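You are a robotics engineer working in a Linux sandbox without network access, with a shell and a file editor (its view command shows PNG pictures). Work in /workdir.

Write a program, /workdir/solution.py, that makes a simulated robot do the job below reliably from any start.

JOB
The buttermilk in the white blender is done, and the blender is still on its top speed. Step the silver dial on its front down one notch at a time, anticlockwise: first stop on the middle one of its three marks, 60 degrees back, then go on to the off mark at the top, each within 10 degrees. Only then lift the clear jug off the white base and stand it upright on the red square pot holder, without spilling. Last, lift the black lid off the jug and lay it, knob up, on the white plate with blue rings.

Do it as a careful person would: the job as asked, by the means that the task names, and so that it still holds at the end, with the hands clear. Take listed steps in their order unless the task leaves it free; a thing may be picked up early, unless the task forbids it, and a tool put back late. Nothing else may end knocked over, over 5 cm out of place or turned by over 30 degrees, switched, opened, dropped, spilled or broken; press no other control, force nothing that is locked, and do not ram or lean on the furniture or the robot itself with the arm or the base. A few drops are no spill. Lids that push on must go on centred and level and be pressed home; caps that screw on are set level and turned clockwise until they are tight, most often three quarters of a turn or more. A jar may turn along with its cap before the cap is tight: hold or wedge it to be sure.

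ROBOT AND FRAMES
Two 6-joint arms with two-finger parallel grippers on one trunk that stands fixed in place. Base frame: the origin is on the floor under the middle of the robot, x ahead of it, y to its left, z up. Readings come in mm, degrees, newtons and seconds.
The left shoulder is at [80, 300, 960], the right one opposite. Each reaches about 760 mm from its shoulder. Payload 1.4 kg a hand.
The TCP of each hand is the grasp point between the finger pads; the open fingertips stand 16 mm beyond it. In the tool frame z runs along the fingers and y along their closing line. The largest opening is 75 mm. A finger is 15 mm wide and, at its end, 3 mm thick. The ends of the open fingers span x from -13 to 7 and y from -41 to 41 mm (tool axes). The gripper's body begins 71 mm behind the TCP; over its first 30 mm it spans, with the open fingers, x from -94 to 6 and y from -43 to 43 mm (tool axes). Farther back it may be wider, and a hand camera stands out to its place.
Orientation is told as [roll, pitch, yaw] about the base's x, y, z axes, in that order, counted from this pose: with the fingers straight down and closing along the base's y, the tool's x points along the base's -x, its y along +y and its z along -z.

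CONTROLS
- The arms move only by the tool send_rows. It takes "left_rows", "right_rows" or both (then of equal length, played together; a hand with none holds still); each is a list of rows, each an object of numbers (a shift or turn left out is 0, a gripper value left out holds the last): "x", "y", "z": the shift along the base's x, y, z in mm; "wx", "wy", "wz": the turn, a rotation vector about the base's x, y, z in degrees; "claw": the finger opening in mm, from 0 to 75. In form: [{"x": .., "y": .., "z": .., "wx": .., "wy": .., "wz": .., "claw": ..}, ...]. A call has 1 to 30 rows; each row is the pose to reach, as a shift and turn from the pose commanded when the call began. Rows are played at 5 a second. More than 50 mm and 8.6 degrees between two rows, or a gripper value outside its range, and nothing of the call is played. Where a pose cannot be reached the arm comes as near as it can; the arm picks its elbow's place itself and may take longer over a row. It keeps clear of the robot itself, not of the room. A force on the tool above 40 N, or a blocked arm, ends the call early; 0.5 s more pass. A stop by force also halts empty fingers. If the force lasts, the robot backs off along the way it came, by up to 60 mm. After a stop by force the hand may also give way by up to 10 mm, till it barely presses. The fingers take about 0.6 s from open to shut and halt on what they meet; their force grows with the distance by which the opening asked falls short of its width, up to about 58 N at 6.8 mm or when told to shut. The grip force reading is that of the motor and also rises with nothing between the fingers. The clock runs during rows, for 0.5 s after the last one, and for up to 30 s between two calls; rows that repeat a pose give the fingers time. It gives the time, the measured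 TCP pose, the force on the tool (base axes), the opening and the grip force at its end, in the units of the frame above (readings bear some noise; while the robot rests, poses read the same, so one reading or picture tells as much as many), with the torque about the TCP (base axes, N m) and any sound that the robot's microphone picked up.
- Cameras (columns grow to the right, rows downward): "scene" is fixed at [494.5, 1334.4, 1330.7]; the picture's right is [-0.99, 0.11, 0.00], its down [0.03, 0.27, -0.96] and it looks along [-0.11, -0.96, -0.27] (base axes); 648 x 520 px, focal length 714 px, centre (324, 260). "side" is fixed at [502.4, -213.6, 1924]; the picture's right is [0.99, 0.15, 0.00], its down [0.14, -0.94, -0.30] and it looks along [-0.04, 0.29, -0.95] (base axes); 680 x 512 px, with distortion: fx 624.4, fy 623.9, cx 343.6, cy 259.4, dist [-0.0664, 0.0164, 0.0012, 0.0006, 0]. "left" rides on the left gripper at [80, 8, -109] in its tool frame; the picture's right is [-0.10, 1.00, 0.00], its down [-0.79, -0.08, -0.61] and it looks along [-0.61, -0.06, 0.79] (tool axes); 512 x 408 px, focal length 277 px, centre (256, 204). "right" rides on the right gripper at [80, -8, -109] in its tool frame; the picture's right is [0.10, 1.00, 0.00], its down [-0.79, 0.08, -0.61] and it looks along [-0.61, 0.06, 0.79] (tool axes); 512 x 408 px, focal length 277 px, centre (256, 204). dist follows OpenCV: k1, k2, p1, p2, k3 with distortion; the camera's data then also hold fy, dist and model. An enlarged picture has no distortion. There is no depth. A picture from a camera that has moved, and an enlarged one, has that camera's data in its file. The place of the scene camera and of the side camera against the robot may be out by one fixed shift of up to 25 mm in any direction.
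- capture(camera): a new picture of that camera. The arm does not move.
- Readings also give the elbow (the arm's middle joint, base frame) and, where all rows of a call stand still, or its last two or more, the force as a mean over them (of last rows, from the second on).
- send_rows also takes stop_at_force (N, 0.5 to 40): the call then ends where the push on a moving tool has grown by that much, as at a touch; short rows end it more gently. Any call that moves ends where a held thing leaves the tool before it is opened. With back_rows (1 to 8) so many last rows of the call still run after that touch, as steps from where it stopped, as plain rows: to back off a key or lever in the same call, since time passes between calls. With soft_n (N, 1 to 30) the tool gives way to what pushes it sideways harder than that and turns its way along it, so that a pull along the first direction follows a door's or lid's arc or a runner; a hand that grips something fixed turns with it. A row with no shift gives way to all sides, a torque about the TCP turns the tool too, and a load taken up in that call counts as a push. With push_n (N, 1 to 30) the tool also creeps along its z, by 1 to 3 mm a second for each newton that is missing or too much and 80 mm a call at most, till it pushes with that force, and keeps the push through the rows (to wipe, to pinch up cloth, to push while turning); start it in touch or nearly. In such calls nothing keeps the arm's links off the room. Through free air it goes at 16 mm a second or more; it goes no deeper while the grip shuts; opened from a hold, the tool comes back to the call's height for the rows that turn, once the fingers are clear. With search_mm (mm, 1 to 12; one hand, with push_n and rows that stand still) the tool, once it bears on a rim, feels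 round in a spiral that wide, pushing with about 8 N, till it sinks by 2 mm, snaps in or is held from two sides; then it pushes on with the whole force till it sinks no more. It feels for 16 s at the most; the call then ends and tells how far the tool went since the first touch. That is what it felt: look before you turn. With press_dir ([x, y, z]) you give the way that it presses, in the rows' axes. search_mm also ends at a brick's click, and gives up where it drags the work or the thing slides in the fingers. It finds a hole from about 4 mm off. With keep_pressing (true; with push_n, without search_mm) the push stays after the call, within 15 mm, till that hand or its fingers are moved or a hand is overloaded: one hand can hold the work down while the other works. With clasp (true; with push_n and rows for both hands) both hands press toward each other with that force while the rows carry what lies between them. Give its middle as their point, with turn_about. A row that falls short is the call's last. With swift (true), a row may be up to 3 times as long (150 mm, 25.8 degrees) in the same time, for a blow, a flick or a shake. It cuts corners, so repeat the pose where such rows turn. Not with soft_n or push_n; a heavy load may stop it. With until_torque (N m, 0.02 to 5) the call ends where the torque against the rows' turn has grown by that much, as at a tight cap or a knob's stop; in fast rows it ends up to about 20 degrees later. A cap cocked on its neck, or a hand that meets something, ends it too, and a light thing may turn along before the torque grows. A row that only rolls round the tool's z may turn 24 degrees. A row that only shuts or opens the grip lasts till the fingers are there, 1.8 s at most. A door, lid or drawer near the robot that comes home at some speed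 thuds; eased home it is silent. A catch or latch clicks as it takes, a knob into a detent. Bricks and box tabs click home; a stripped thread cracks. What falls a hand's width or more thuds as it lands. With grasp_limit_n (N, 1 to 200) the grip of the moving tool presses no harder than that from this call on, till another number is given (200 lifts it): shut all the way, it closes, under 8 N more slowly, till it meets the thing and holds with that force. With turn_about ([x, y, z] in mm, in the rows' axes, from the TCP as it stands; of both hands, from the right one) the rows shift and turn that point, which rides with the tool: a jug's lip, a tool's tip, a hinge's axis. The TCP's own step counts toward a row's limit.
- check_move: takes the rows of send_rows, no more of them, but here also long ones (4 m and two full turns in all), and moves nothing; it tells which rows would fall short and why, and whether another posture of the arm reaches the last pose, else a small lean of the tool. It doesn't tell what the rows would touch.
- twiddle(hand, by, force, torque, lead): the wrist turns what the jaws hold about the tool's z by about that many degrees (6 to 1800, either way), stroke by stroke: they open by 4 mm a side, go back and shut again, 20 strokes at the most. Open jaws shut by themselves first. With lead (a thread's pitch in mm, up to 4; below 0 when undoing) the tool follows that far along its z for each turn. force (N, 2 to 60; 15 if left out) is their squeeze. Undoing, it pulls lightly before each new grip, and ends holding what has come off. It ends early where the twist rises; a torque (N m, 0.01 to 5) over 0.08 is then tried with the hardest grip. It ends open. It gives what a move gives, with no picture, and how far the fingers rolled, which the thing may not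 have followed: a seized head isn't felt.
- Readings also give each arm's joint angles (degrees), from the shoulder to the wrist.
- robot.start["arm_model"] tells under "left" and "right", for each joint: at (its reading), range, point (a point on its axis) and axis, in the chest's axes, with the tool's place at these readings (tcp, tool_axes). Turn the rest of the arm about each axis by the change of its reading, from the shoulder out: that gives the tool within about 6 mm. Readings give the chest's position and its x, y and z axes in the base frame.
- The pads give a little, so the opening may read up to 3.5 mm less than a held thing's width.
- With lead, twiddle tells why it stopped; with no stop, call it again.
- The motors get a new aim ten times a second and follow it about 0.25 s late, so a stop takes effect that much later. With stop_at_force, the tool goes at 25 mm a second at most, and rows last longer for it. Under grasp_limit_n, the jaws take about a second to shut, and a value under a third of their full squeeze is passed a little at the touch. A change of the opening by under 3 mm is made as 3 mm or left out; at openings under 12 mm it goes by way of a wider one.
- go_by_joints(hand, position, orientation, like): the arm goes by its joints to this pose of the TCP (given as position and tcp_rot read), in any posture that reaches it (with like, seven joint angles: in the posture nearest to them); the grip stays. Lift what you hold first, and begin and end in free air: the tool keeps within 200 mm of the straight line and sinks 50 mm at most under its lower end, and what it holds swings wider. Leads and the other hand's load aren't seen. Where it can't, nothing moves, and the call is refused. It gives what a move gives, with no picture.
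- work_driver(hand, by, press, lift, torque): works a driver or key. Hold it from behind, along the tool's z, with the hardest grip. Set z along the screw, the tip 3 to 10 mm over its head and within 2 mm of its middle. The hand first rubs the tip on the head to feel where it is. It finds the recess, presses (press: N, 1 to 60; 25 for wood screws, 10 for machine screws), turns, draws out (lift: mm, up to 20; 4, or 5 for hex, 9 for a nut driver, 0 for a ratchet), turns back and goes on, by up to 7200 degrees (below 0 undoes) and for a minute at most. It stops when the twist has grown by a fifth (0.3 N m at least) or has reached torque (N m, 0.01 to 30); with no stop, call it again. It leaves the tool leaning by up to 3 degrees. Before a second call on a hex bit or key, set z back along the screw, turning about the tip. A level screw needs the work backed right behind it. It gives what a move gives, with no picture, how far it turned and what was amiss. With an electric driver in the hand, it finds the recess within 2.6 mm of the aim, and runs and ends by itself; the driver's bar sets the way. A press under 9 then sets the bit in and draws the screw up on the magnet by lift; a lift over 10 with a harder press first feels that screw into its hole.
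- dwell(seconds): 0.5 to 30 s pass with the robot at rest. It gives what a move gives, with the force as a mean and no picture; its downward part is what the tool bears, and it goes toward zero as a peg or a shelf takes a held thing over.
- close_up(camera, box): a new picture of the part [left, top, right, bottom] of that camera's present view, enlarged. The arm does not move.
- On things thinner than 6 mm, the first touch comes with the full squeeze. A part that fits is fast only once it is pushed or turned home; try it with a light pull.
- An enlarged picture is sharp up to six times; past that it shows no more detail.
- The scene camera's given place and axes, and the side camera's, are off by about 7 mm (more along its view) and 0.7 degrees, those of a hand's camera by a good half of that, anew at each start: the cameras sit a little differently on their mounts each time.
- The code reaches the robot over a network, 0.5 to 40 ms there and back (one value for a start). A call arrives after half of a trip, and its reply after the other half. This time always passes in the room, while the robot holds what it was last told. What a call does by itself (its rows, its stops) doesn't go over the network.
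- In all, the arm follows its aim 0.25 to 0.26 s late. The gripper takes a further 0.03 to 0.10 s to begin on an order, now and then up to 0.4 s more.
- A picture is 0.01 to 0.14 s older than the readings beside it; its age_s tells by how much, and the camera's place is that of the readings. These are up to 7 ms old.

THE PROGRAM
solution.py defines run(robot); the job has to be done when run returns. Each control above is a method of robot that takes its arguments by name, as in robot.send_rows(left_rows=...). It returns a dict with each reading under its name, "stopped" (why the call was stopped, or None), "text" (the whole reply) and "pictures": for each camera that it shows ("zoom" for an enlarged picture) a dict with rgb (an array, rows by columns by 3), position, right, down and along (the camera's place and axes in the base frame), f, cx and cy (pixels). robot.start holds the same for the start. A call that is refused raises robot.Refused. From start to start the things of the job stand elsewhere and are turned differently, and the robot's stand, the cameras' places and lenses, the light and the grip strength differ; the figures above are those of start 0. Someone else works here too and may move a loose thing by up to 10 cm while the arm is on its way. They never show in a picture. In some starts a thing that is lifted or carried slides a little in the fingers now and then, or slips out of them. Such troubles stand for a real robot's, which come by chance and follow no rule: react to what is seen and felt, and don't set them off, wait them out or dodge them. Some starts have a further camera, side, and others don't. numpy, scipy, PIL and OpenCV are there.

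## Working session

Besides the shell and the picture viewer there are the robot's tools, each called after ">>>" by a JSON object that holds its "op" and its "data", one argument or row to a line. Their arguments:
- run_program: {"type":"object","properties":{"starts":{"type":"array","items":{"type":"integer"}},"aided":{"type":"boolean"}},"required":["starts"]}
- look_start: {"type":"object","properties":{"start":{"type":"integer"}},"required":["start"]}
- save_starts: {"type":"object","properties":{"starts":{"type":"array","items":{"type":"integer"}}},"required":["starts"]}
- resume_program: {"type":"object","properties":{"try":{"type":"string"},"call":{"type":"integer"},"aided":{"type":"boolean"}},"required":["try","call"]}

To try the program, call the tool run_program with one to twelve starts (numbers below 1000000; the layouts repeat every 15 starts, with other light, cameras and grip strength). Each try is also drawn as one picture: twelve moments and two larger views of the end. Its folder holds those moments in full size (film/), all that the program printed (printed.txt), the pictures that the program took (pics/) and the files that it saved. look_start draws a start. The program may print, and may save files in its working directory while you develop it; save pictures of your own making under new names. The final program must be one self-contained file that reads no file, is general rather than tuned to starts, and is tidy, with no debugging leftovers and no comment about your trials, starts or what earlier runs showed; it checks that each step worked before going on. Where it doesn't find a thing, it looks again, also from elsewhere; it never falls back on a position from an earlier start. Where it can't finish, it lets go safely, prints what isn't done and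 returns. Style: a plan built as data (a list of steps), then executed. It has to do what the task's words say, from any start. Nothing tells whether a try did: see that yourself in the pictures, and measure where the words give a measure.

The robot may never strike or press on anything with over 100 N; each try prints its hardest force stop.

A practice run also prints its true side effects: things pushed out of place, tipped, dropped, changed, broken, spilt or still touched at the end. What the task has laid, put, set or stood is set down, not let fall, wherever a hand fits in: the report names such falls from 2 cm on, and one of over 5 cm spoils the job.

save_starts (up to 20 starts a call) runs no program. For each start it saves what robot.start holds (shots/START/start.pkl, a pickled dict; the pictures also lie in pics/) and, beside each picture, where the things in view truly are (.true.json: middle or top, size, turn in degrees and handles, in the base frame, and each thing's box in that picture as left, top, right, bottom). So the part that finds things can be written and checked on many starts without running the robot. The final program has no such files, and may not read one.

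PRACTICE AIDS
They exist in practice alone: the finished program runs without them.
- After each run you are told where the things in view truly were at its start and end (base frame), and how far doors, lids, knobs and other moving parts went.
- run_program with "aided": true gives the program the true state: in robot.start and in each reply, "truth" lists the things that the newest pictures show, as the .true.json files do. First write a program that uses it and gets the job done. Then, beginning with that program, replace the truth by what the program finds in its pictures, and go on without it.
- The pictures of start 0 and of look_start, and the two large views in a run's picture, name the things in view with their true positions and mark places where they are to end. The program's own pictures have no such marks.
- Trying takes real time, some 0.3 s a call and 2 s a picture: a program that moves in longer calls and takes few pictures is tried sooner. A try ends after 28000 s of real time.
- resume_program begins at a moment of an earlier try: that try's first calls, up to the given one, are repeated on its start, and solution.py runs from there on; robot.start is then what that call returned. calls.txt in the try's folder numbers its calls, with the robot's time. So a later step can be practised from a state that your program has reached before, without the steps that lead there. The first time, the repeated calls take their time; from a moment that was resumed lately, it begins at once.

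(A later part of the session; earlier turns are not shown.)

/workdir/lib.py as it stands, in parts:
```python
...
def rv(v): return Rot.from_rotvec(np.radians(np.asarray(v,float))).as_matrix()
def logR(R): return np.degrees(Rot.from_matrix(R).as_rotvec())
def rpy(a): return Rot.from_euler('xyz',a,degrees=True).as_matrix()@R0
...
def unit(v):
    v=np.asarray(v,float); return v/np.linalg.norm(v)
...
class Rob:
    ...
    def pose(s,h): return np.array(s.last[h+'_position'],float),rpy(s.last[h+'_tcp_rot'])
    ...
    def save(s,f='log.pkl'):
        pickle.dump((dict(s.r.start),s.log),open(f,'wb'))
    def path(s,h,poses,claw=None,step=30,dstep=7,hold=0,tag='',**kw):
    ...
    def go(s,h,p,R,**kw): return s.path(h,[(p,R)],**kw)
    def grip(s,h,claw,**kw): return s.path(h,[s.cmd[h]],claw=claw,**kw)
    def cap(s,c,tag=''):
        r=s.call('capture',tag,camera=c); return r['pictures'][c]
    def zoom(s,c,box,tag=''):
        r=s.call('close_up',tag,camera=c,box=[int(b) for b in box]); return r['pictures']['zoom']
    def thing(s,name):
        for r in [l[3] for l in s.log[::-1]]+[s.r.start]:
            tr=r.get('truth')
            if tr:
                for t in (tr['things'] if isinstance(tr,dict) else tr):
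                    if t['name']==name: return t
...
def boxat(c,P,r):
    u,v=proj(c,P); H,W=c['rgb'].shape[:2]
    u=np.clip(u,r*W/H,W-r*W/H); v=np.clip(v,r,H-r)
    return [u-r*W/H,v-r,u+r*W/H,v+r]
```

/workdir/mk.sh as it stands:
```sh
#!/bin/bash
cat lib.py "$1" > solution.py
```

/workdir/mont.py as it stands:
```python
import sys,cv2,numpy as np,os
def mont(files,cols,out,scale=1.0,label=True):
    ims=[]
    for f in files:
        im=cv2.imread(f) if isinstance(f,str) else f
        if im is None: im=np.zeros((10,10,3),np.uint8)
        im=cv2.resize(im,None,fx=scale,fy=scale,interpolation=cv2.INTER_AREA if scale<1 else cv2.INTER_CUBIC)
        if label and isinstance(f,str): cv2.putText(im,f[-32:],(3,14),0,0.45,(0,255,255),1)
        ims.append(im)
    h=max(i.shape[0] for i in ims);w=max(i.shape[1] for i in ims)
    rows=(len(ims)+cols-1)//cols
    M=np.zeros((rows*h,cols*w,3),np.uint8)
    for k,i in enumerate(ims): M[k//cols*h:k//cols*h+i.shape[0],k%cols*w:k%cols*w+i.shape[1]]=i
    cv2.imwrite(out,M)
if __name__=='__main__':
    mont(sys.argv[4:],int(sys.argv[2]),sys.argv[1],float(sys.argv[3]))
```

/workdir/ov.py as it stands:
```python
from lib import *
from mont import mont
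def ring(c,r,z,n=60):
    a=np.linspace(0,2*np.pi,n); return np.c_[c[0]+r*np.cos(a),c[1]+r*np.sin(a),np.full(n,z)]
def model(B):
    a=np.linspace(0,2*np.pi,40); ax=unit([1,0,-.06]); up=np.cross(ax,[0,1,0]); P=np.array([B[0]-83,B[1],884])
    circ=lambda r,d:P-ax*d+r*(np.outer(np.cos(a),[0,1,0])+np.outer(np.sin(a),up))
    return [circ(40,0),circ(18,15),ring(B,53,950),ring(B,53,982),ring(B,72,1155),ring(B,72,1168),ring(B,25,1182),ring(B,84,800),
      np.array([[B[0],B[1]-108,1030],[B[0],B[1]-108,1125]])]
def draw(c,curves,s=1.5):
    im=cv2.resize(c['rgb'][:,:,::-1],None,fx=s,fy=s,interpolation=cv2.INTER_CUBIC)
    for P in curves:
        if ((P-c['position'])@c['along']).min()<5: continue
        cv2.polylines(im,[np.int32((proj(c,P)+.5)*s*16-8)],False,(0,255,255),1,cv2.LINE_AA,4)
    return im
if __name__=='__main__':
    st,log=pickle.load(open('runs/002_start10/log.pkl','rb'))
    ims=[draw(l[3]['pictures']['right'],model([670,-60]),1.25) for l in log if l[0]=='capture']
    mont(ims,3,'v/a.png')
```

View /workdir/v/a.png

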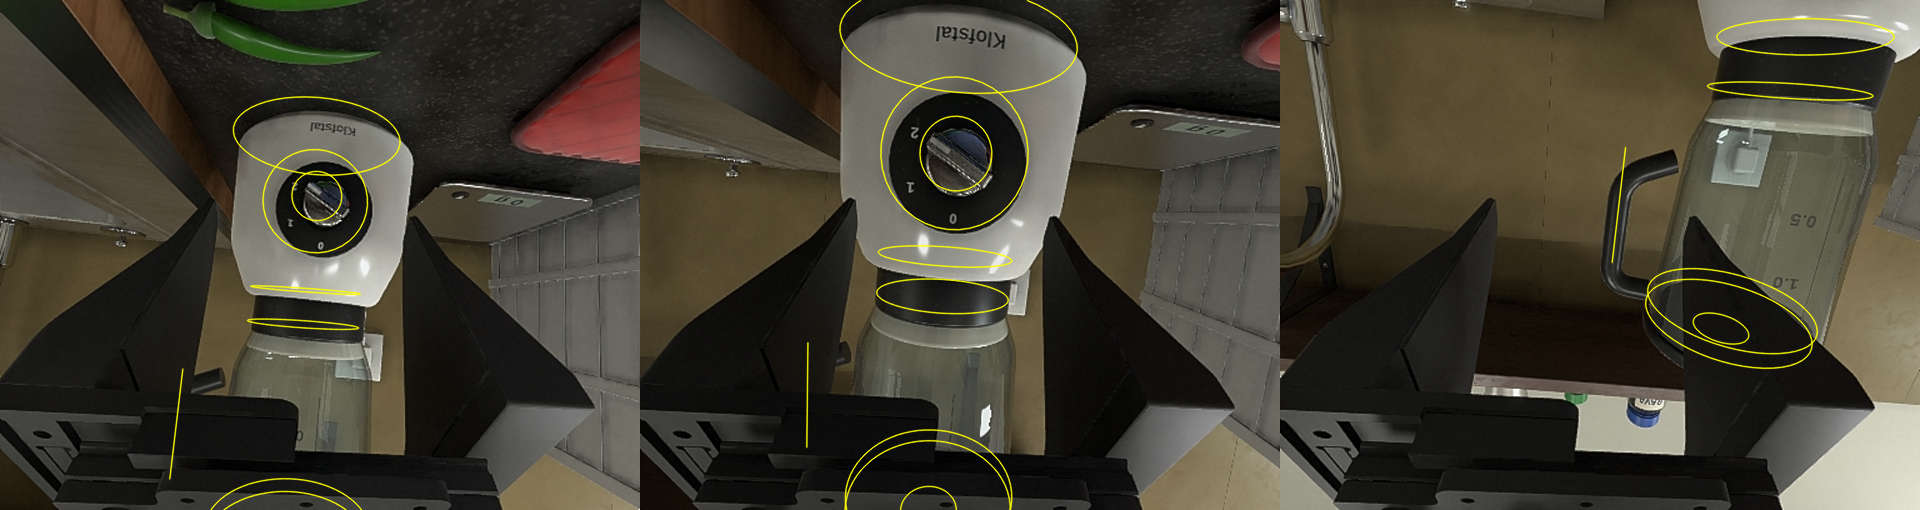

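```bash
cd /workdir; cat >> lib.py <<'E'
def settle(b,h,p,R,n=2,tag='',gain=.8):
    p=np.array(p,float)
    for _ in range(n):
        pm,Rm=b.pose(h); e=p-pm; w=logR(R@Rm.T)
        if np.linalg.norm(e)<1.5 and np.linalg.norm(w)<.7: break
        pc,Rc=b.cmd[h]
        b.go(h,pc+gain*e,rv(gain*w)@Rc,tag=tag+' settle')
        print('    err',np.round(b.pose(h)[0]-p,1),np.round(logR(b.pose(h)[1]@R.T),1))
def tr(b,name,*keys):
    t=b.thing(name); print('   TRUTH',name,{k:t.get(k) for k in keys})
E
cat > e2.py <<'E'
def run(robot):
    b=Rob(robot); h='right'
    DN='mixer grinder speed dial'
    D=np.array(b.thing(DN)['centre']); ax=unit([1,0,-.06])
    c=robot.start['pictures']['scene']; box=boxat(c,D+[-30,0,10],90)
    b.go(h,[400,-300,980],rpy([0,-30,0]))
    Rm=rpy([0,-57,0])
    G=D+[-12,0,4]
    for k in range(2):
        Ra=rv(ax*30)@Rm; Ga=D+rv(ax*30)@(G-D)
        b.go(h,Ga-ax*50,Ra,claw=55,tag='pre')
        settle(b,h,Ga-ax*50,Ra)
        b.cap(h)
        b.go(h,b.cmd[h][0]+ax*50,b.cmd[h][1],step=10,tag='in')
        settle(b,h,Ga,Ra)
        b.cap(h); b.zoom('scene',box)
        b.grip(h,0,tag='grip',grasp_limit_n=25)
        b.cap(h); tr(b,DN,'now')
        p0,R0_=b.cmd[h]
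        for a in (10,20,30,40,50,60):
            Q=rv(-ax*a)
            r=b.path(h,[(D+Q@(p0-D),Q@R0_)],dstep=5,tag=f'turn{a}')
            b.zoom('scene',box) if a in (30,60) else b.cap(h)
            tr(b,DN,'now')
        print(r['text'][-400:])
        b.grip(h,55,tag='open')
        b.cap(h); tr(b,DN,'now')
        b.go(h,b.cmd[h][0]-ax*50,b.cmd[h][1],step=15,tag='out')
        b.cap(h); tr(b,DN,'now'); tr(b,'mixer grinder','centre','yaw')
    b.save()
E
./mk.sh e2.py
```

```text
(no output)
```

>>> {"op": "run_program", "data": {
  "starts": [10],
  "aided": true
}}

```text
start 10: the program ran to its end; ended at 36 s after 52 calls; force stops 0; side effects: none; picture: runs/003_start10/film.png
truly, at the start (base frame, mm): mixer grinder speed dial middle [577.0, -60.0, 885.0], turned to 120.0 degrees (shut 0.0, open 120.0); blender jug middle [670.0, -85.0, 1053.0], turned -90.0 degrees; pot holder middle [521.0, 151.0, 806.0], turned 91.0 degrees; blender lid middle [670.0, -60.0, 1162.0], turned -90.0 degrees; dinner plate middle [319.0, 403.0, 812.0], turned -177.0 degrees; tongs middle [515.0, 425.0, 815.0], turned -87.0 degrees; chilli middle [450.0, -100.0, 810.0], turned -80.0 degrees; chilli middle [485.0, -100.0, 810.0], turned -88.0 degrees; chilli middle [520.0, -100.0, 810.0], turned -96.0 degrees; oil spoon middle [565.0, 500.0, 807.0], turned 82.0 degrees; dish cloth middle [303.0, -3.0, 801.0], its own corners [[224.0, 82.0, 801.0], [219.0, -77.0, 801.0], [378.0, -84.0, 801.0], [383.0, 75.0, 801.0]], 100% lying open; lid middle [722.0, 437.0, 940.0], turned -72.0 degrees; wooden spatula middle [687.0, 506.0, 869.0], turned -178.0 degrees; mixer grinder middle [670.0, -60.0, 875.0], turned -90.0 degrees; kitchen scale tare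 button middle [694.0, 90.0, 819.0], slid to -0.0 (shut 0.0, open 2.0); steel oil bowl middle [688.0, 534.0, 831.0], turned -90.0 degrees
truly, at the end (base frame, mm): mixer grinder speed dial middle [577.0, -60.0, 885.0], turned to 0.6 degrees (shut 0.0, open 120.0); blender jug middle [670.0, -85.0, 1053.0], turned -90.0 degrees; pot holder middle [521.0, 151.0, 806.0], turned 91.0 degrees; blender lid middle [670.0, -60.0, 1162.0], turned -90.0 degrees; dinner plate middle [319.0, 403.0, 812.0], turned -177.0 degrees; chilli middle [520.0, -100.0, 810.0], turned -96.0 degrees; chilli middle [485.0, -100.0, 810.0], turned -88.0 degrees; chilli middle [450.0, -100.0, 810.0], turned -80.0 degrees; mixer grinder middle [670.0, -60.0, 875.0], turned -90.0 degrees; tongs middle [515.0, 425.0, 815.0], turned -87.0 degrees; dish cloth middle [303.0, -3.0, 801.0], its own corners [[224.0, 82.0, 801.0], [219.0, -77.0, 801.0], [378.0, -84.0, 801.0], [383.0, 75.0, 801.0]], 100% lying open; kitchen scale tare button middle [694.0, 90.0, 819.0], slid to -0.0 (shut 0.0, open 2.0); oil spoon middle [565.0, 500.0, 807.0], turned 82.0 degrees; kitchen scale middle [780.0, 145.0, 809.0], turned -90.0 degrees; lid middle [722.0, 437.0, 940.0], turned -72.0 degrees; wooden spatula middle [687.0, 506.0, 869.0], turned -178.0 degrees
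truly, parts that move: mixer grinder speed dial turns from 0 (shut) to 120 (open) degrees: 120 at the start, 0.6 to 120 on the way, 0.6 at the end; kitchen scale tare button slides from 0 (shut) to 2 (open) mm: -0 at the start, -0 to -0 on the way, -0 at the end
-0.5, 0.7] T=[0.02, -0.01, 0.1] w=32.2 g=25.8 q=[24.8, 31.5, 0.0, 108.2, -21.8, 96.4, 38.6]
   TRUTH mixer grinder speed dial {'now': 60.5}
[37] t=28.0 turn10 right p=[565.2 -57.1 892.3] dp=[-1.1  5.1  6.3] dR=[ 1.6 -0.7  0.8] F=[-3.2, -1.7, 0.3] T=[0.14, -0.04, 0.07] w=32.2 g=25.6 q=[26.8, 32.0, 0.0, 104.1, -15.0, 101.9, 32.1]
   TRUTH mixer grinder speed dial {'now': 51.2}
[39] t=29.0 turn20 right p=[565.9 -57.4 891.1] dp=[-0.4  4.7  4.7] dR=[ 1.7 -0.5  0.6] F=[-8.2, -3.3, 0.4] T=[0.16, -0.15, -0.09] w=32.2 g=25.4 q=[29.1, 33.3, 0.0, 99.7, -9.0, 108.2, 25.5]
   TRUTH mixer grinder speed dial {'now': 41.2}
[41] t=30.2 turn30 right p=[565.8 -56.9 890.7] dp=[-0.5  5.   3.9] dR=[ 1.7 -0.4  0.6] F=[-3.1, -1.9, -0.9] T=[0.04, 0.03, 0.01] w=32.2 g=25.3 q=[31.5, 35.3, 0.0, 95.1, -3.7, 114.9, 19.1]
   TRUTH mixer grinder speed dial {'now': 31.1}
[43] t=31.4 turn40 right p=[565.6 -57.2 889.8] dp=[-0.7  4.5  2.7] dR=[ 1.6 -0.2  0.4] F=[-3.4, -3.6, -0.4] T=[0.14, -0.04, 0.0] w=32.1 g=25.8 q=[33.7, 37.9, 0.0, 90.5, 0.8, 121.5, 12.9]
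   TRUTH mixer grinder speed dial {'now': 20.9}
[45] t=32.4 turn50 right p=[565.2 -57.4 889.3] dp=[-1.2  4.   2. ] dR=[ 2.  -0.3  0.3] F=[-3.6, -3.3, -0.4] T=[0.17, -0.06, -0.02] w=32.1 g=25.0 q=[35.7, 40.7, 0.0, 86.6, 3.8, 127.8, 6.6]
   TRUTH mixer grinder speed dial {'now': 11.3}
[47] t=33.6 turn60 right p=[565.1 -57.9 888.7] dp=[-1.3  3.2  1.1] dR=[ 1.6 -0.2  0.4] F=[-4.7, -4.0, -0.7] T=[0.12, -0.09, -0.09] w=32.1 g=25.8 q=[37.6, 44.1, 0.0, 82.7, 5.9, 134.4, -0.5] heard: click
   TRUTH mixer grinder speed dial {'now': 0.9}

right_wrist_force: [-4.7, -4.0, -0.7]
right_ft_torque: [0.12, -0.09, -0.09]
right_grip_width: 32.1
right_finger_force: 25.8
right_joint angles: [37.6, 44.1, 0.0, 82.7, 5.9, 134.4, -0.5]
right_elbow: [221.2, -176.0, 1149.9]
right joints allow a turn about the tool's z of: [120.0, -120.0]
chest position: [0.0, -0.0, 960.1]
chest axes: [[1.0, 0.0, 0.0], [0.0, 1.0, 0.0], [0.0, 0.0, 1.0]]
heard: click
[49] t=35.0 open right p=[565.2 -57.7 889. ] dp=[-1.2  3.4  1.4] dR=[ 1.7 -0.3  0.4] F=[1.5, 0.9, -1.2] T=[0.0, 0.01, -0.03] w=55.1 g=0.0 q=[37.6, 44.0, 0.0, 82.7, 5.8, 134.3, -0.4]
   TRUTH mixer grinder speed dial {'now': 0.6}
[51] t=36.4 out right p=[517.1 -61.9 884.4] dp=[ 0.6 -0.8 -6.2] dR=[-0.5  1.   0.2] F=[4.1, 4.1, -1.9] T=[-0.05, 0.09, 0.05] w=55.1 g=0.1 q=[41.2, 37.7, 0.0, 93.7, 5.6, 137.6, 2.5]
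   TRUTH mixer grinder speed dial {'now': 0.6}
   TRUTH mixer grinder {'centre': [670.0, -60.0, 875.0], 'yaw': -90.0}
```

```bash
cd /workdir; head -26 runs/003_start10/printed.txt | cut -c1-210; cd runs/003_start10/pics; ls *.png | tr '\n' ' '; cd /workdir; python3 mont.py v/a.png 4 0.75 $(ls runs/003_start10/pics/*.png | sed -n '5,8p;11p;14,17p;19,20p;26p')
```

```text
[1] t=1.6  right p=[ 400.3 -298.6  978.2] dp=[ 0.3  1.4 -1.8] dR=[0.2 0.5 0.1] F=[0.4, -0.9, 0.5] T=[-0.01, 0.02, -0.02] w=75.0 g=0.1 q=[0.2, -2.5, 0.0, 109.5, 43.5, 89.9, 0.2]
[2] t=4.1 pre right p=[511.9 -63.1 890.3] dp=[-3.2 -1.5 -1.3] dR=[-0.2  0.6  0.4] F=[-5.8, -4.3, 0.2] T=[-0.03, 0.02, 0.05] w=55.0 g=0.1 q=[27.6, 23.1, 0.0, 120.9, -24.3, 99.5, 40.0]
[3] t=4.9  settle right p=[515.  -61.8 891.8] dp=[-2.6 -1.3 -0.8] dR=[-0.4  0.2  0.3] F=[-3.6, -1.7, 1.5] T=[0.0, 0.03, 0.05] w=55.0 g=0.2 q=[27.8, 23.5, 0.0, 120.6, -25.2, 100.3, 39.9]
    err [-0.1 -0.2  0.2] [-0.2 -0.3 -0. ]
[5] t=6.7 in right p=[565.9 -59.3 894.6] dp=[-1.6  1.2  5. ] dR=[ 0.4 -0.6  0. ] F=[-5.5, -2.1, 0.8] T=[0.05, -0.04, -0.06] w=55.0 g=0.0 q=[25.0, 31.3, 0.0, 108.4, -22.1, 97.9, 39.0]
[6] t=7.4  settle right p=[565.3 -60.6 889.3] dp=[-1.5  1.7  4.6] dR=[ 0.6 -0.6  0.1] F=[-2.3, -1.4, 0.9] T=[0.03, -0.05, -0.07] w=55.0 g=0.1 q=[24.7, 31.8, 0.0, 108.2, -21.4, 97.3, 38.8]
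    err [0.3 1.  0.7] [ 0.2 -0.3  0. ]
[9] t=9.4 grip right p=[564.9 -56.7 891.4] dp=[-1.9  5.6  6.7] dR=[ 0.9 -0.8  0.8] F=[-3.7, -0.4, 1.2] T=[0.02, -0.15, -0.05] w=32.3 g=25.7 q=[24.9, 31.8, 0.0, 107.9, -21.5, 96.7, 38.8]
   TRUTH mixer grinder speed dial {'now': 120.0}
[11] t=10.4 turn10 right p=[565.3 -57.  890.5] dp=[-1.5  5.5  5.3] dR=[ 1.5 -0.4  0.9] F=[-3.5, -2.4, -0.1] T=[0.13, -0.08, 0.09] w=32.3 g=25.5 q=[26.9, 32.2, 0.0, 103.9, -14.6, 102.1, 32.2]
   TRUTH mixer grinder speed dial {'now': 110.5}
[13] t=11.4 turn20 right p=[565.  -56.1 889.6] dp=[-1.8  6.4  4. ] dR=[ 1.6 -0.3  1. ] F=[-7.5, -5.2, -0.2] T=[0.19, -0.16, 0.24] w=32.3 g=25.3 q=[29.3, 33.5, 0.0, 99.6, -8.9, 108.3, 25.5]
   TRUTH mixer grinder speed dial {'now': 100.3}
[15] t=12.6 turn30 right p=[565.5 -57.2 889. ] dp=[-1.3  5.3  3. ] dR=[ 2.1 -0.1  0.7] F=[-3.4, -1.7, -0.3] T=[0.06, 0.09, 0.02] w=32.3 g=25.4 q=[31.4, 35.4, 0.0, 95.3, -3.8, 114.5, 19.4]
   TRUTH mixer grinder speed dial {'now': 90.8}
[17] t=13.8 turn40 right p=[565.3 -57.7 888.3] dp=[-1.6  4.7  1.9] dR=[1.6 0.  0.6] F=[-2.1, -1.7, -0.1] T=[0.07, 0.09, -0.01] w=32.3 g=24.8 q=[33.6, 38.1, 0.0, 90.5, 0.9, 121.4, 12.9]
   TRUTH mixer grinder speed dial {'now': 80.2}
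[19] t=14.8 turn50 right p=[565.4 -58.3 887.9] dp=[-1.5  3.9  1.1] dR=[1.8 0.2 0.5] F=[-2.2, -2.3, -0.4] T=[0.04, -0.07, -0.15] w=32.3 g=24.9 q=[35.6, 41.0, 0.0, 86.2, 4.4, 127.8, 6.7]
   TRUTH mixer grinder speed dial {'now': 70.2}
[21] t=16.1 turn60 right p=[565.  -58.4 887.7] dp=[-1.9  3.5  0.5] dR=[1.4 0.3 0.4] F=[2.5, 2.9, -0.4] T=[-0.03, -0.05, -0.26] w=32.3 g=25.2 q=[37.6, 44.3, 0.0, 82.1, 6.7, 134.4, -0.3] heard: click
   TRUTH mixer grinder speed dial {'now': 59.7}
]
right_wrist_force: [2.5, 2.9, -0.4]
right_ft_torque: [-0.03, -0.05, -0.26]
right_grip_width: 32.3
right_finger_force: 25.2
000_left.png 000_right.png 000_scene.png 000_side.png 004_right.png 008_right.png 009_zoom.png 011_right.png 013_right.png 015_right.png 018_zoom.png 020_right.png 022_right.png 024_zoom.png 026_right.png 029_right.png 033_right.png 037_right.png 038_zoom.png 040_right.png 042_right.png 044_right.png 047_zoom.png 049_right.png 051_right.png 053_zoom.png 055_right.png 058_right.png 
```

View /workdir/v/a.png

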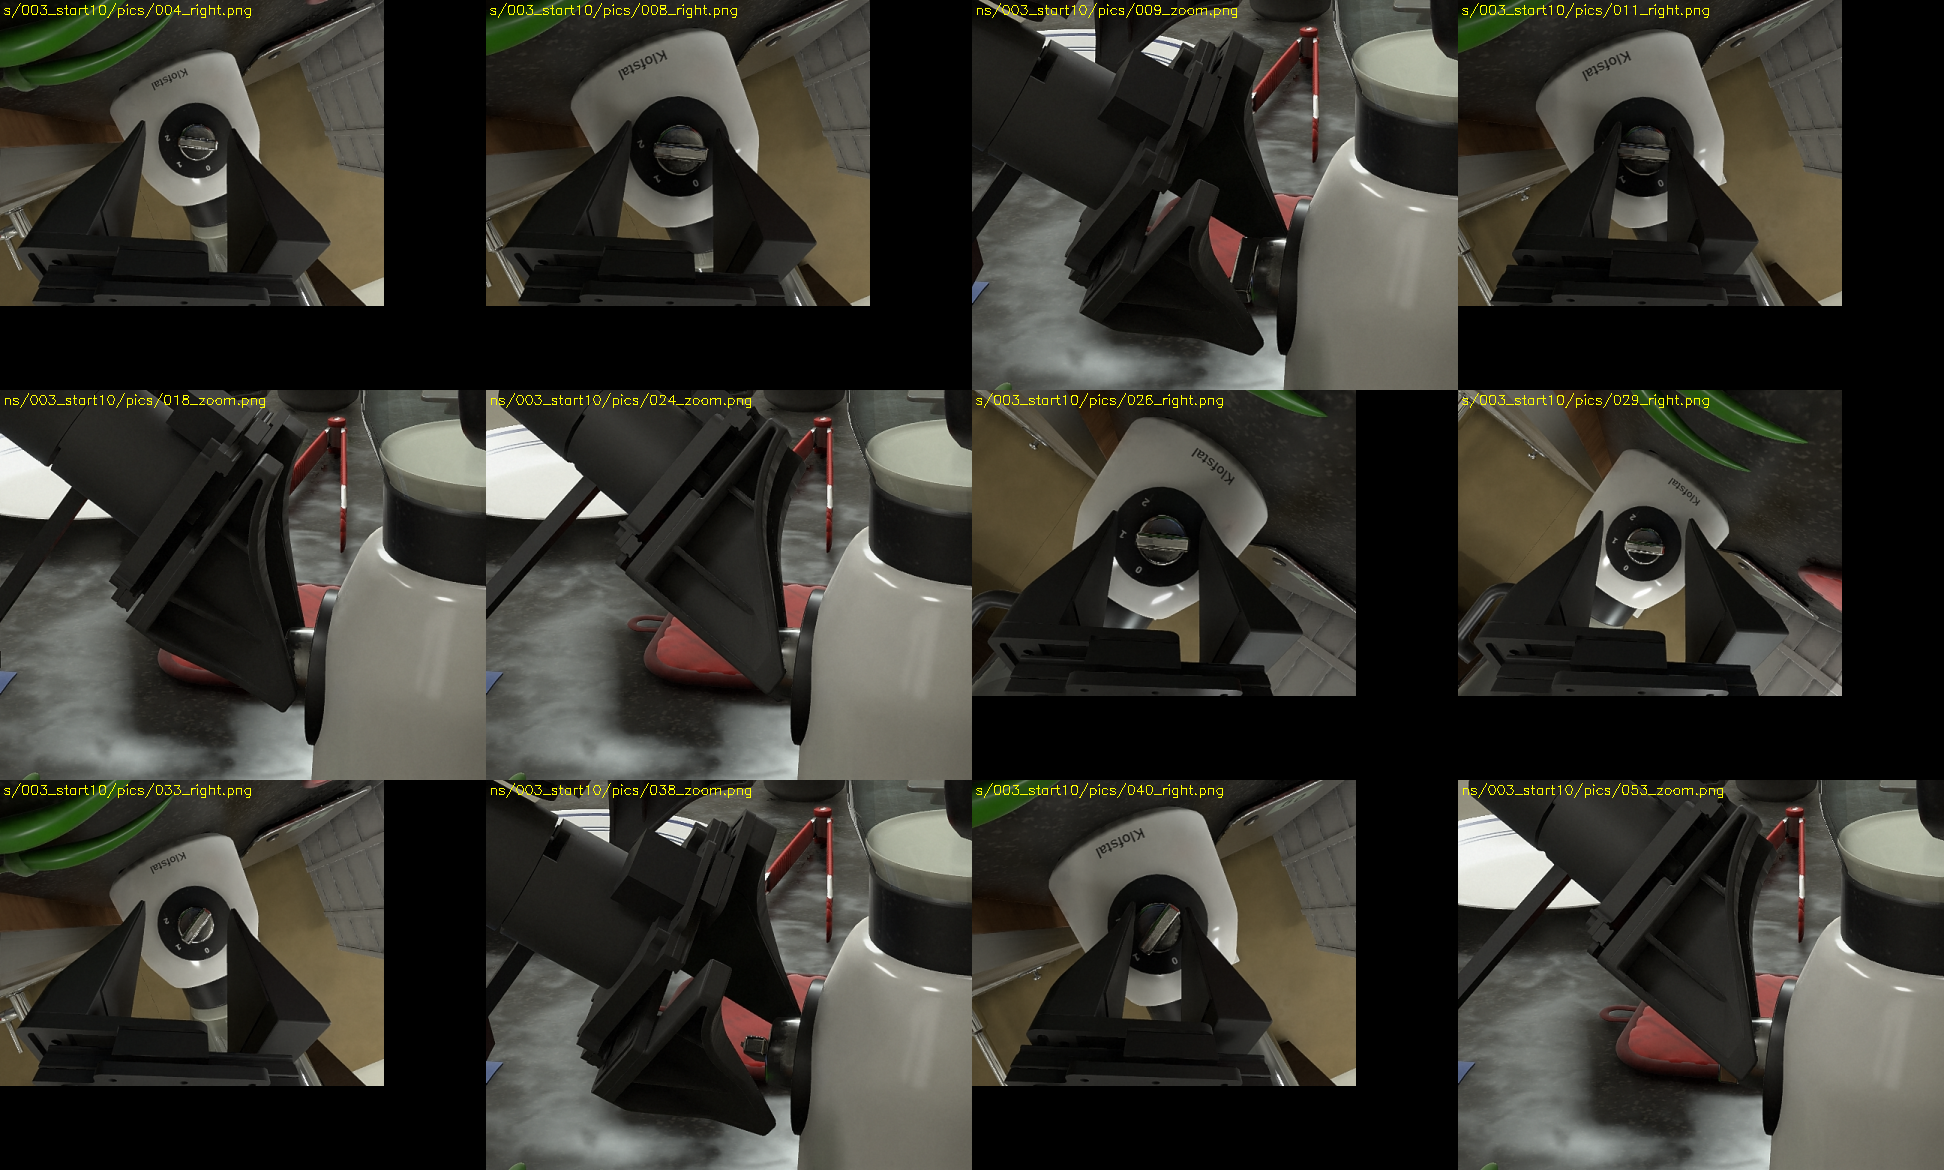

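```bash
cd /workdir; cat >> lib.py <<'E'
_out=[]
def print(*a):
    open('dbg.txt','a').write(' '.join(map(str,a))+'\n')
E
sed -i 's/^from lib import \*/from lib import *\nfrom builtins import print/' ov.py
cat > e3.py <<'E'
def run(robot):
    b=Rob(robot); h='right'
    B=np.array([670,-60.]); H=np.array([670,-168,1077.]); pot=np.array([521,151,812.])
    def look(tag=''):
        b.cap('scene',tag); tr(b,'blender jug','centre','yaw','tilt','foot_top_z','handles'); tr(b,'blender lid','centre','tilt','foot_top_z')
    R=rpy([0,-90,0])
    b.go(h,[480,-120,960],rpy([0,-60,0]),claw=46)
    b.go(h,H+[-90,0,0],R); settle(b,h,H+[-90,0,0],R); b.cap(h)
    b.go(h,b.cmd[h][0]+[60,0,0],b.cmd[h][1],step=15); settle(b,h,H+[-30,0,0],R); b.cap(h)
    b.go(h,b.cmd[h][0]+[40,0,0],b.cmd[h][1],step=10); settle(b,h,H+[10,0,0],R); b.cap(h); look()
    b.grip(h,0,grasp_limit_n=200,tag='grip'); b.cap(h); look()
    for dz in (10,10,10,10,20):
        b.go(h,b.cmd[h][0]+[0,0,dz],b.cmd[h][1],step=5,tag='lift',hold=2); look()
    b.cap(h)
    settle(b,h,H+[10,0,50],R); look(); b.cap(h)
    R2=rv([0,0,25])@R; G=pot+rv([0,0,25])@np.array([10,-108,127.])
    off=b.cmd[h][0]-b.pose(h)[0]; Ro=b.cmd[h][1]@b.pose(h)[1].T
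    b.go(h,np.r_[G[:2],1127]+off,rv([0,0,25])@b.cmd[h][1],step=15,dstep=3,tag='carry'); look(); b.cap(h)
    b.go(h,G+[0,0,40]+off,b.cmd[h][1],step=15,tag='down'); settle(b,h,G+[0,0,40],R2); look(); b.cap(h)
    for k in range(7):
        b.go(h,b.cmd[h][0]+[0,0,-10],b.cmd[h][1],step=5,tag='lower',hold=3); look()
        if b.thing('blender jug')['foot_top_z'][0]<813 and b.last[h+'_wrist_force'][2]>0: break
    b.grip(h,46,tag='open'); look(); b.cap(h)
    b.go(h,b.cmd[h][0]-R2[:,2]*90,b.cmd[h][1],step=15,tag='back'); look(); b.cap(h)
    b.save()
E
./mk.sh e3.py
```

```text
(no output)
```

>>> {"op": "resume_program", "data": {
  "try": "runs/003_start10",
  "call": 52,
  "aided": true
}}

```text
start 10: the program ran to its end; ended at 70 s after 46 calls; force stops 0; side effects: pot holder was pushed out of place; mixer lid was dragged, not carried; picture: runs/004_start10/film.png
truly, at the start (base frame, mm): mixer grinder speed dial middle [577.0, -60.0, 885.0], turned to 120.0 degrees (shut 0.0, open 120.0); blender jug middle [670.0, -85.0, 1053.0], turned -90.0 degrees; pot holder middle [521.0, 151.0, 806.0], turned 91.0 degrees; blender lid middle [670.0, -60.0, 1162.0], turned -90.0 degrees; dinner plate middle [319.0, 403.0, 812.0], turned -177.0 degrees; tongs middle [515.0, 425.0, 815.0], turned -87.0 degrees; chilli middle [450.0, -100.0, 810.0], turned -80.0 degrees; chilli middle [485.0, -100.0, 810.0], turned -88.0 degrees; chilli middle [520.0, -100.0, 810.0], turned -96.0 degrees; oil spoon middle [565.0, 500.0, 807.0], turned 82.0 degrees; dish cloth middle [303.0, -3.0, 801.0], its own corners [[224.0, 82.0, 801.0], [219.0, -77.0, 801.0], [378.0, -84.0, 801.0], [383.0, 75.0, 801.0]], 100% lying open; lid middle [722.0, 437.0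, 940.0], turned -72.0 degrees; wooden spatula middle [687.0, 506.0, 869.0], turned -178.0 degrees; mixer grinder middle [670.0, -60.0, 875.0], turned -90.0 degrees; kitchen scale tare button middle [694.0, 90.0, 819.0], slid to -0.0 (shut 0.0, open 2.0); steel oil bowl middle [688.0, 534.0, 831.0], turned -90.0 degrees
truly, at the end (base frame, mm): mixer grinder speed dial middle [577.0, -60.0, 885.0], turned to 0.2 degrees (shut 0.0, open 120.0); blender jug middle [580.0, 62.0, 896.0], turned -92.0 degrees; pot holder middle [563.0, 194.0, 806.0], turned 105.0 degrees; blender lid middle [596.0, 20.0, 999.0], turned -92.0 degrees; dinner plate middle [319.0, 403.0, 812.0], turned -177.0 degrees; mixer grinder drive middle [670.0, -60.0, 947.0], turned to 82759.9 degrees (shut 0.0, open 180.0); chilli middle [520.0, -100.0, 810.0], turned -96.0 degrees; chilli middle [485.0, -100.0, 810.0], turned -88.0 degrees; tongs middle [515.0, 425.0, 815.0], turned -87.0 degrees; chilli middle [450.0, -100.0, 810.0], turned -80.0 degrees; mixer grinder middle [670.0, -60.0, 875.0], turned -90.0 degrees; kitchen scale tare button middle [694.0, 90.0, 819.0], slid to -0.0 (shut 0.0, open 2.0); dish cloth middle [303.0, -3.0, 801.0], its own corners [[224.0, 82.0, 801.0], [219.0, -77.0, 801.0], [378.0, -84.0, 801.0], [383.0, 75.0, 801.0]], 100% lying open; oil spoon middle [565.0, 500.0, 807.0], turned 82.0 degrees; kitchen scale middle [780.0, 145.0, 809.0], turned -90.0 degrees; oil jar middle [722.0, 437.0, 874.0], turned -72.0 degrees
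truly, parts that move: mixer grinder speed dial turns from 0 (shut) to 120 (open) degrees: 120 at the start, 0.2 to 120 on the way, 0.2 at the end; kitchen scale tare button slides from 0 (shut) to 2 (open) mm: -0 at the start, -0 to -0 on the way, -0 at the end; mixer grinder drive turns from 0 (shut) to 180 (open) degrees: 82759.9 at the start, 82759.9 to 82759.9 on the way, 82759.9 at the end
```

```bash
cd /workdir; cat runs/004_start10/dbg.txt | grep -v "lid {" | sed 's/TRUTH blender jug//; s/foot_top_z/z/' | cut -c1-190
```

```text
[1] t=38.0  right p=[ 479.8 -119.   963.1] dp=[-0.2  1.   3.1] dR=[-0.3 -0.4 -0.8] F=[5.9, 3.3, -1.3] T=[-0.05, -0.01, -0.01] w=46.2 g=0.0 q=[31.7, 7.5, 0.0, 118.7, -2.2, 118.0, 17.2]
[2] t=39.8  right p=[ 576.8 -166.2 1081.4] dp=[-3.2  1.8  4.4] dR=[ 0.9 -0.4 -0.1] F=[-4.1, -0.2, -0.1] T=[-0.07, 0.11, -0.04] w=46.2 g=0.0 q=[20.8, 10.3, 0.0, 115.8, -36.5, 111.0, 0.8]
[3] t=40.5  settle right p=[ 579.6 -167.9 1076.4] dp=[-3.   1.5  2.9] dR=[ 0.7 -0.3 -0.4] F=[-3.5, -1.0, 0.9] T=[-0.02, 0.16, -0.02] w=46.2 g=0.0 q=[20.6, 11.2, 0.0, 115.6, -36.8, 111.0, 0.0
    err [-0.4  0.1 -0.6] [ 0.  -0.  -0.3]
[5] t=41.9  right p=[ 639.8 -166.6 1083.8] dp=[-2.8  2.8 10.3] dR=[ 1.1 -1.4 -0.4] F=[-6.4, -0.9, -0.8] T=[0.03, -0.08, -0.02] w=46.2 g=0.1 q=[18.0, 22.5, 0.0, 100.0, -33.7, 108.3, 0.0]
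[6] t=42.6  settle right p=[ 640.8 -167.8 1078.8] dp=[-1.9  2.8 10.8] dR=[ 1.1 -1.5 -0.1] F=[0.1, 0.3, 0.5] T=[0.0, 0.04, 0.01] w=46.2 g=0.0 q=[17.6, 22.7, 0.0, 100.0, -33.1, 107.5, -0.1]
    err [0.8 0.2 1.8] [ 0.  -0.3  0.2]
[7] t=43.4  settle right p=[ 640.6 -168.7 1076.9] dp=[-1.5  2.  10.3] dR=[ 1.  -1.3 -0.2] F=[-3.8, -1.1, 0.2] T=[0.03, -0.1, -0.02] w=46.2 g=0.1 q=[17.6, 22.7, 0.0, 100.0, -32.5, 107.5, 0.0]
    err [ 0.6 -0.7 -0.1] [-0.   0.1 -0. ]
[9] t=44.8  right p=[ 680.  -170.5 1077.4] dp=[-2.1  0.2 10.8] dR=[ 1.  -1.3 -0.4] F=[-11.3, -3.3, -1.5] T=[0.1, -0.28, 0.12] w=46.1 g=0.0 q=[16.0, 30.6, 0.0, 88.1, -28.6, 106.2, 0.0]
[10] t=45.5  settle right p=[ 679.9 -169.3 1077.4] dp=[-2.2 -0.6 11.1] dR=[ 1.  -1.4 -0.5] F=[-7.2, -2.0, 0.5] T=[0.09, -0.15, 0.14] w=46.1 g=0.0 q=[16.1, 30.6, 0.0, 88.1, -28.6, 106.3, 0.0]
    err [-0.1 -1.3  0.4] [-0.  -0.  -0.2]
    {'centre': [672.0, -85.0, 1053.0], 'yaw': -88.0, 'tilt': 0, 'z': [950.0, 1155.0], 'handles': [[674.0, -168.0, 1077.0]]}
[13] t=46.6 grip right p=[ 680.1 -168.4 1078.5] dp=[-2.   0.3 12.2] dR=[ 1.5 -1.4 -0.3] F=[-4.4, -1.8, 0.3] T=[0.22, 0.15, 0.17] w=16.3 g=51.9 q=[16.1, 30.6, 0.0, 88.0, -28.6, 106.1, 0.5]
    {'centre': [672.0, -86.0, 1053.0], 'yaw': -89.0, 'tilt': 0, 'z': [950.0, 1155.0], 'handles': [[674.0, -169.0, 1077.0]]}
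[16] t=48.0 lift right p=[ 680.3 -168.5 1079.5] dp=[-1.8  0.2  3.2] dR=[ 1.5 -0.7 -0.3] F=[-5.5, -1.6, -2.4] T=[0.11, -0.6, -0.13] w=16.3 g=51.6 q=[16.1, 30.6, 0.0, 87.3, -27.2, 106.0, 0.6]
    {'centre': [672.0, -86.0, 1053.0], 'yaw': -89.0, 'tilt': 0, 'z': [950.0, 1156.0], 'handles': [[674.0, -169.0, 1078.0]]}
[18] t=49.4 lift right p=[ 680.3 -167.7 1080.9] dp=[-1.8  1.  -5.4] dR=[ 1.2  0.3 -0.2] F=[-4.4, -1.6, -3.7] T=[0.11, -0.57, -0.06] w=16.3 g=51.9 q=[16.2, 30.6, 0.0, 85.9, -24.7, 106.1, 0.6]
    {'centre': [672.0, -85.0, 1054.0], 'yaw': -89.0, 'tilt': 1, 'z': [949.0, 1158.0], 'handles': [[674.0, -168.0, 1079.0]]}
[20] t=50.8 lift right p=[ 681.  -167.5 1082.6] dp=[ -1.1   1.2 -13.7] dR=[ 0.8  1.6 -0.4] F=[-4.0, -1.6, -4.8] T=[0.08, -0.53, -0.13] w=16.3 g=52.0 q=[16.2, 30.6, 0.0, 84.2, -21.7, 106.1, 0
    {'centre': [673.0, -85.0, 1054.0], 'yaw': -89.0, 'tilt': 2, 'z': [948.0, 1160.0], 'handles': [[675.0, -167.0, 1080.0]]}
[22] t=52.2 lift right p=[ 680.6 -167.2 1083.8] dp=[ -1.5   1.5 -22.5] dR=[ 0.4  2.9 -0.3] F=[-4.3, -1.1, -5.1] T=[0.07, -0.5, -0.09] w=16.3 g=52.0 q=[16.2, 30.6, 0.0, 82.7, -18.9, 106.0, 0.
    {'centre': [673.0, -84.0, 1055.0], 'yaw': -89.0, 'tilt': 2, 'z': [948.0, 1162.0], 'handles': [[674.0, -166.0, 1082.0]]}
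[24] t=54.0 lift right p=[ 679.2 -167.2 1087.2] dp=[ -2.9   1.5 -39.1] dR=[-0.7  5.5  0. ] F=[-4.7, -0.9, -6.1] T=[-0.05, -0.41, -0.1] w=16.3 g=51.6 q=[16.2, 30.5, 0.0, 79.4, -12.7, 105.8, 0
    {'centre': [671.0, -83.0, 1057.0], 'yaw': -90.0, 'tilt': 4, 'z': [946.0, 1167.0], 'handles': [[672.0, -165.0, 1085.0]]}
STOPPED stopped in row 2 (right hand): the arm was blocked; the commanded pose is now the measured one
[27] t=55.5  settle right p=[ 679.1 -164.7 1087.7] dp=[0. 0. 0.] dR=[0. 0. 0.] F=[-0.3, -0.8, 0.0] T=[0.11, -0.22, 0.13] w=16.3 g=52.2 q=[16.4, 30.6, 0.0, 79.0, -12.3, 105.6, -0.8]
    err [ -0.9   3.3 -39.3] [-2.9  7.   0.9]
[28] t=56.5  settle right p=[ 679.5 -165.2 1088.7] dp=[ -0.3   2.1 -30.4] dR=[-1.9  4.6  0.7] F=[6.1, 1.7, -0.5] T=[0.07, 0.18, 0.17] w=16.3 g=51.9 q=[16.3, 30.5, 0.0, 80.0, -14.3, 105.5, -0
    err [ -0.5   2.8 -38.3] [-2.5  6.   0.9]
    {'centre': [672.0, -82.0, 1057.0], 'yaw': -90.0, 'tilt': 4, 'z': [947.0, 1167.0], 'handles': [[673.0, -163.0, 1086.0]]}
STOPPED stopped in row 17 (right hand): the arm was blocked; the commanded pose is now the measured one
[31] t=61.0 carry right p=[548.6  17.3 969.5] dp=[0. 0. 0.] dR=[0. 0. 0.] F=[0.7, -0.3, -9.3] T=[-0.59, -0.77, 0.14] w=16.4 g=51.8 q=[37.8, 33.1, 0.0, 80.7, 10.6, 104.8, -8.1]
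    {'centre': [503.0, 72.0, 919.0], 'yaw': -66.0, 'tilt': 33, 'z': [771.0, 1067.0], 'handles': [[542.0, 12.0, 968.0]]}
[34] t=62.7 down right p=[581.1  58.6 999.7] dp=[ 5.1  3.4 -9.7] dR=[0.  0.2 0.1] F=[-12.0, -11.0, -14.3] T=[-0.54, -0.46, 0.04] w=15.9 g=51.8 q=[39.1, 47.2, 0.0, 50.0, 27.6, 105.6, -7.4]
STOPPED stopped in row 5 (right hand): the arm was blocked; the commanded pose is now the measured one
[35] t=64.7  settle right p=[581.3  62.4 957. ] dp=[0. 0. 0.] dR=[0. 0. 0.] F=[1.3, 0.3, -1.0] T=[0.04, 0.12, 0.06] w=15.9 g=51.6 q=[39.0, 39.8, 0.0, 90.4, -27.7, 105.8, -2.5]
    err [  5.6   5.1 -22. ] [-10.3   8.6  -1.5]
[36] t=65.7  settle right p=[576.9  52.8 948.4] dp=[  0.1  -5.6 -26.2] dR=[-2.9  3.2 -0.5] F=[3.9, 0.7, -1.4] T=[-0.11, 0.25, 0.07] w=15.8 g=51.7 q=[38.0, 39.7, 0.0, 98.7, -41.6, 103.9, -0.9
    err [  1.2  -4.5 -30.6] [-5.   4.9 -0.8]
    {'centre': [565.0, 125.0, 917.0], 'yaw': -87.0, 'tilt': 4, 'z': [807.0, 1027.0], 'handles': [[568.0, 43.0, 945.0]]}
[39] t=67.3 lower right p=[576.   52.3 947.4] dp=[ -0.8  -6.1 -17.2] dR=[-2.7  2.9 -0.4] F=[-1.0, -1.0, 0.1] T=[-0.16, 0.25, -0.01] w=15.8 g=52.1 q=[38.0, 39.8, 0.0, 99.4, -42.8, 103.8, -0.9
    {'centre': [564.0, 125.0, 916.0], 'yaw': -87.0, 'tilt': 4, 'z': [806.0, 1026.0], 'handles': [[568.0, 43.0, 945.0]]}
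[41] t=68.3 open right p=[578.8  51.2 952.6] dp=[  2.   -7.2 -12. ] dR=[-1.7  1.9 -0.8] F=[-0.3, -1.8, 0.3] T=[-0.1, 0.16, 0.01] w=45.6 g=0.1 q=[37.8, 39.8, 0.0, 99.4, -44.2, 103.9, -0.7]
    {'centre': [569.0, 118.0, 911.0], 'yaw': -88.0, 'tilt': 2, 'z': [804.0, 1017.0], 'handles': [[572.0, 34.0, 933.0]]}
[44] t=70.1 back right p=[499.2  23.4 965.3] dp=[3.9 3.1 0.7] dR=[ 0.2 -0.4  0.5] F=[5.4, 3.0, -2.1] T=[-0.09, 0.09, 0.04] w=45.8 g=0.1 q=[41.3, 25.8, 0.0, 123.5, -57.3, 106.2, -0.6]
    {'centre': [580.0, 71.0, 900.0], 'yaw': -90.0, 'tilt': 28, 'z': [759.0, 1041.0], 'handles': [[582.0, -14.0, 883.0]]}
```

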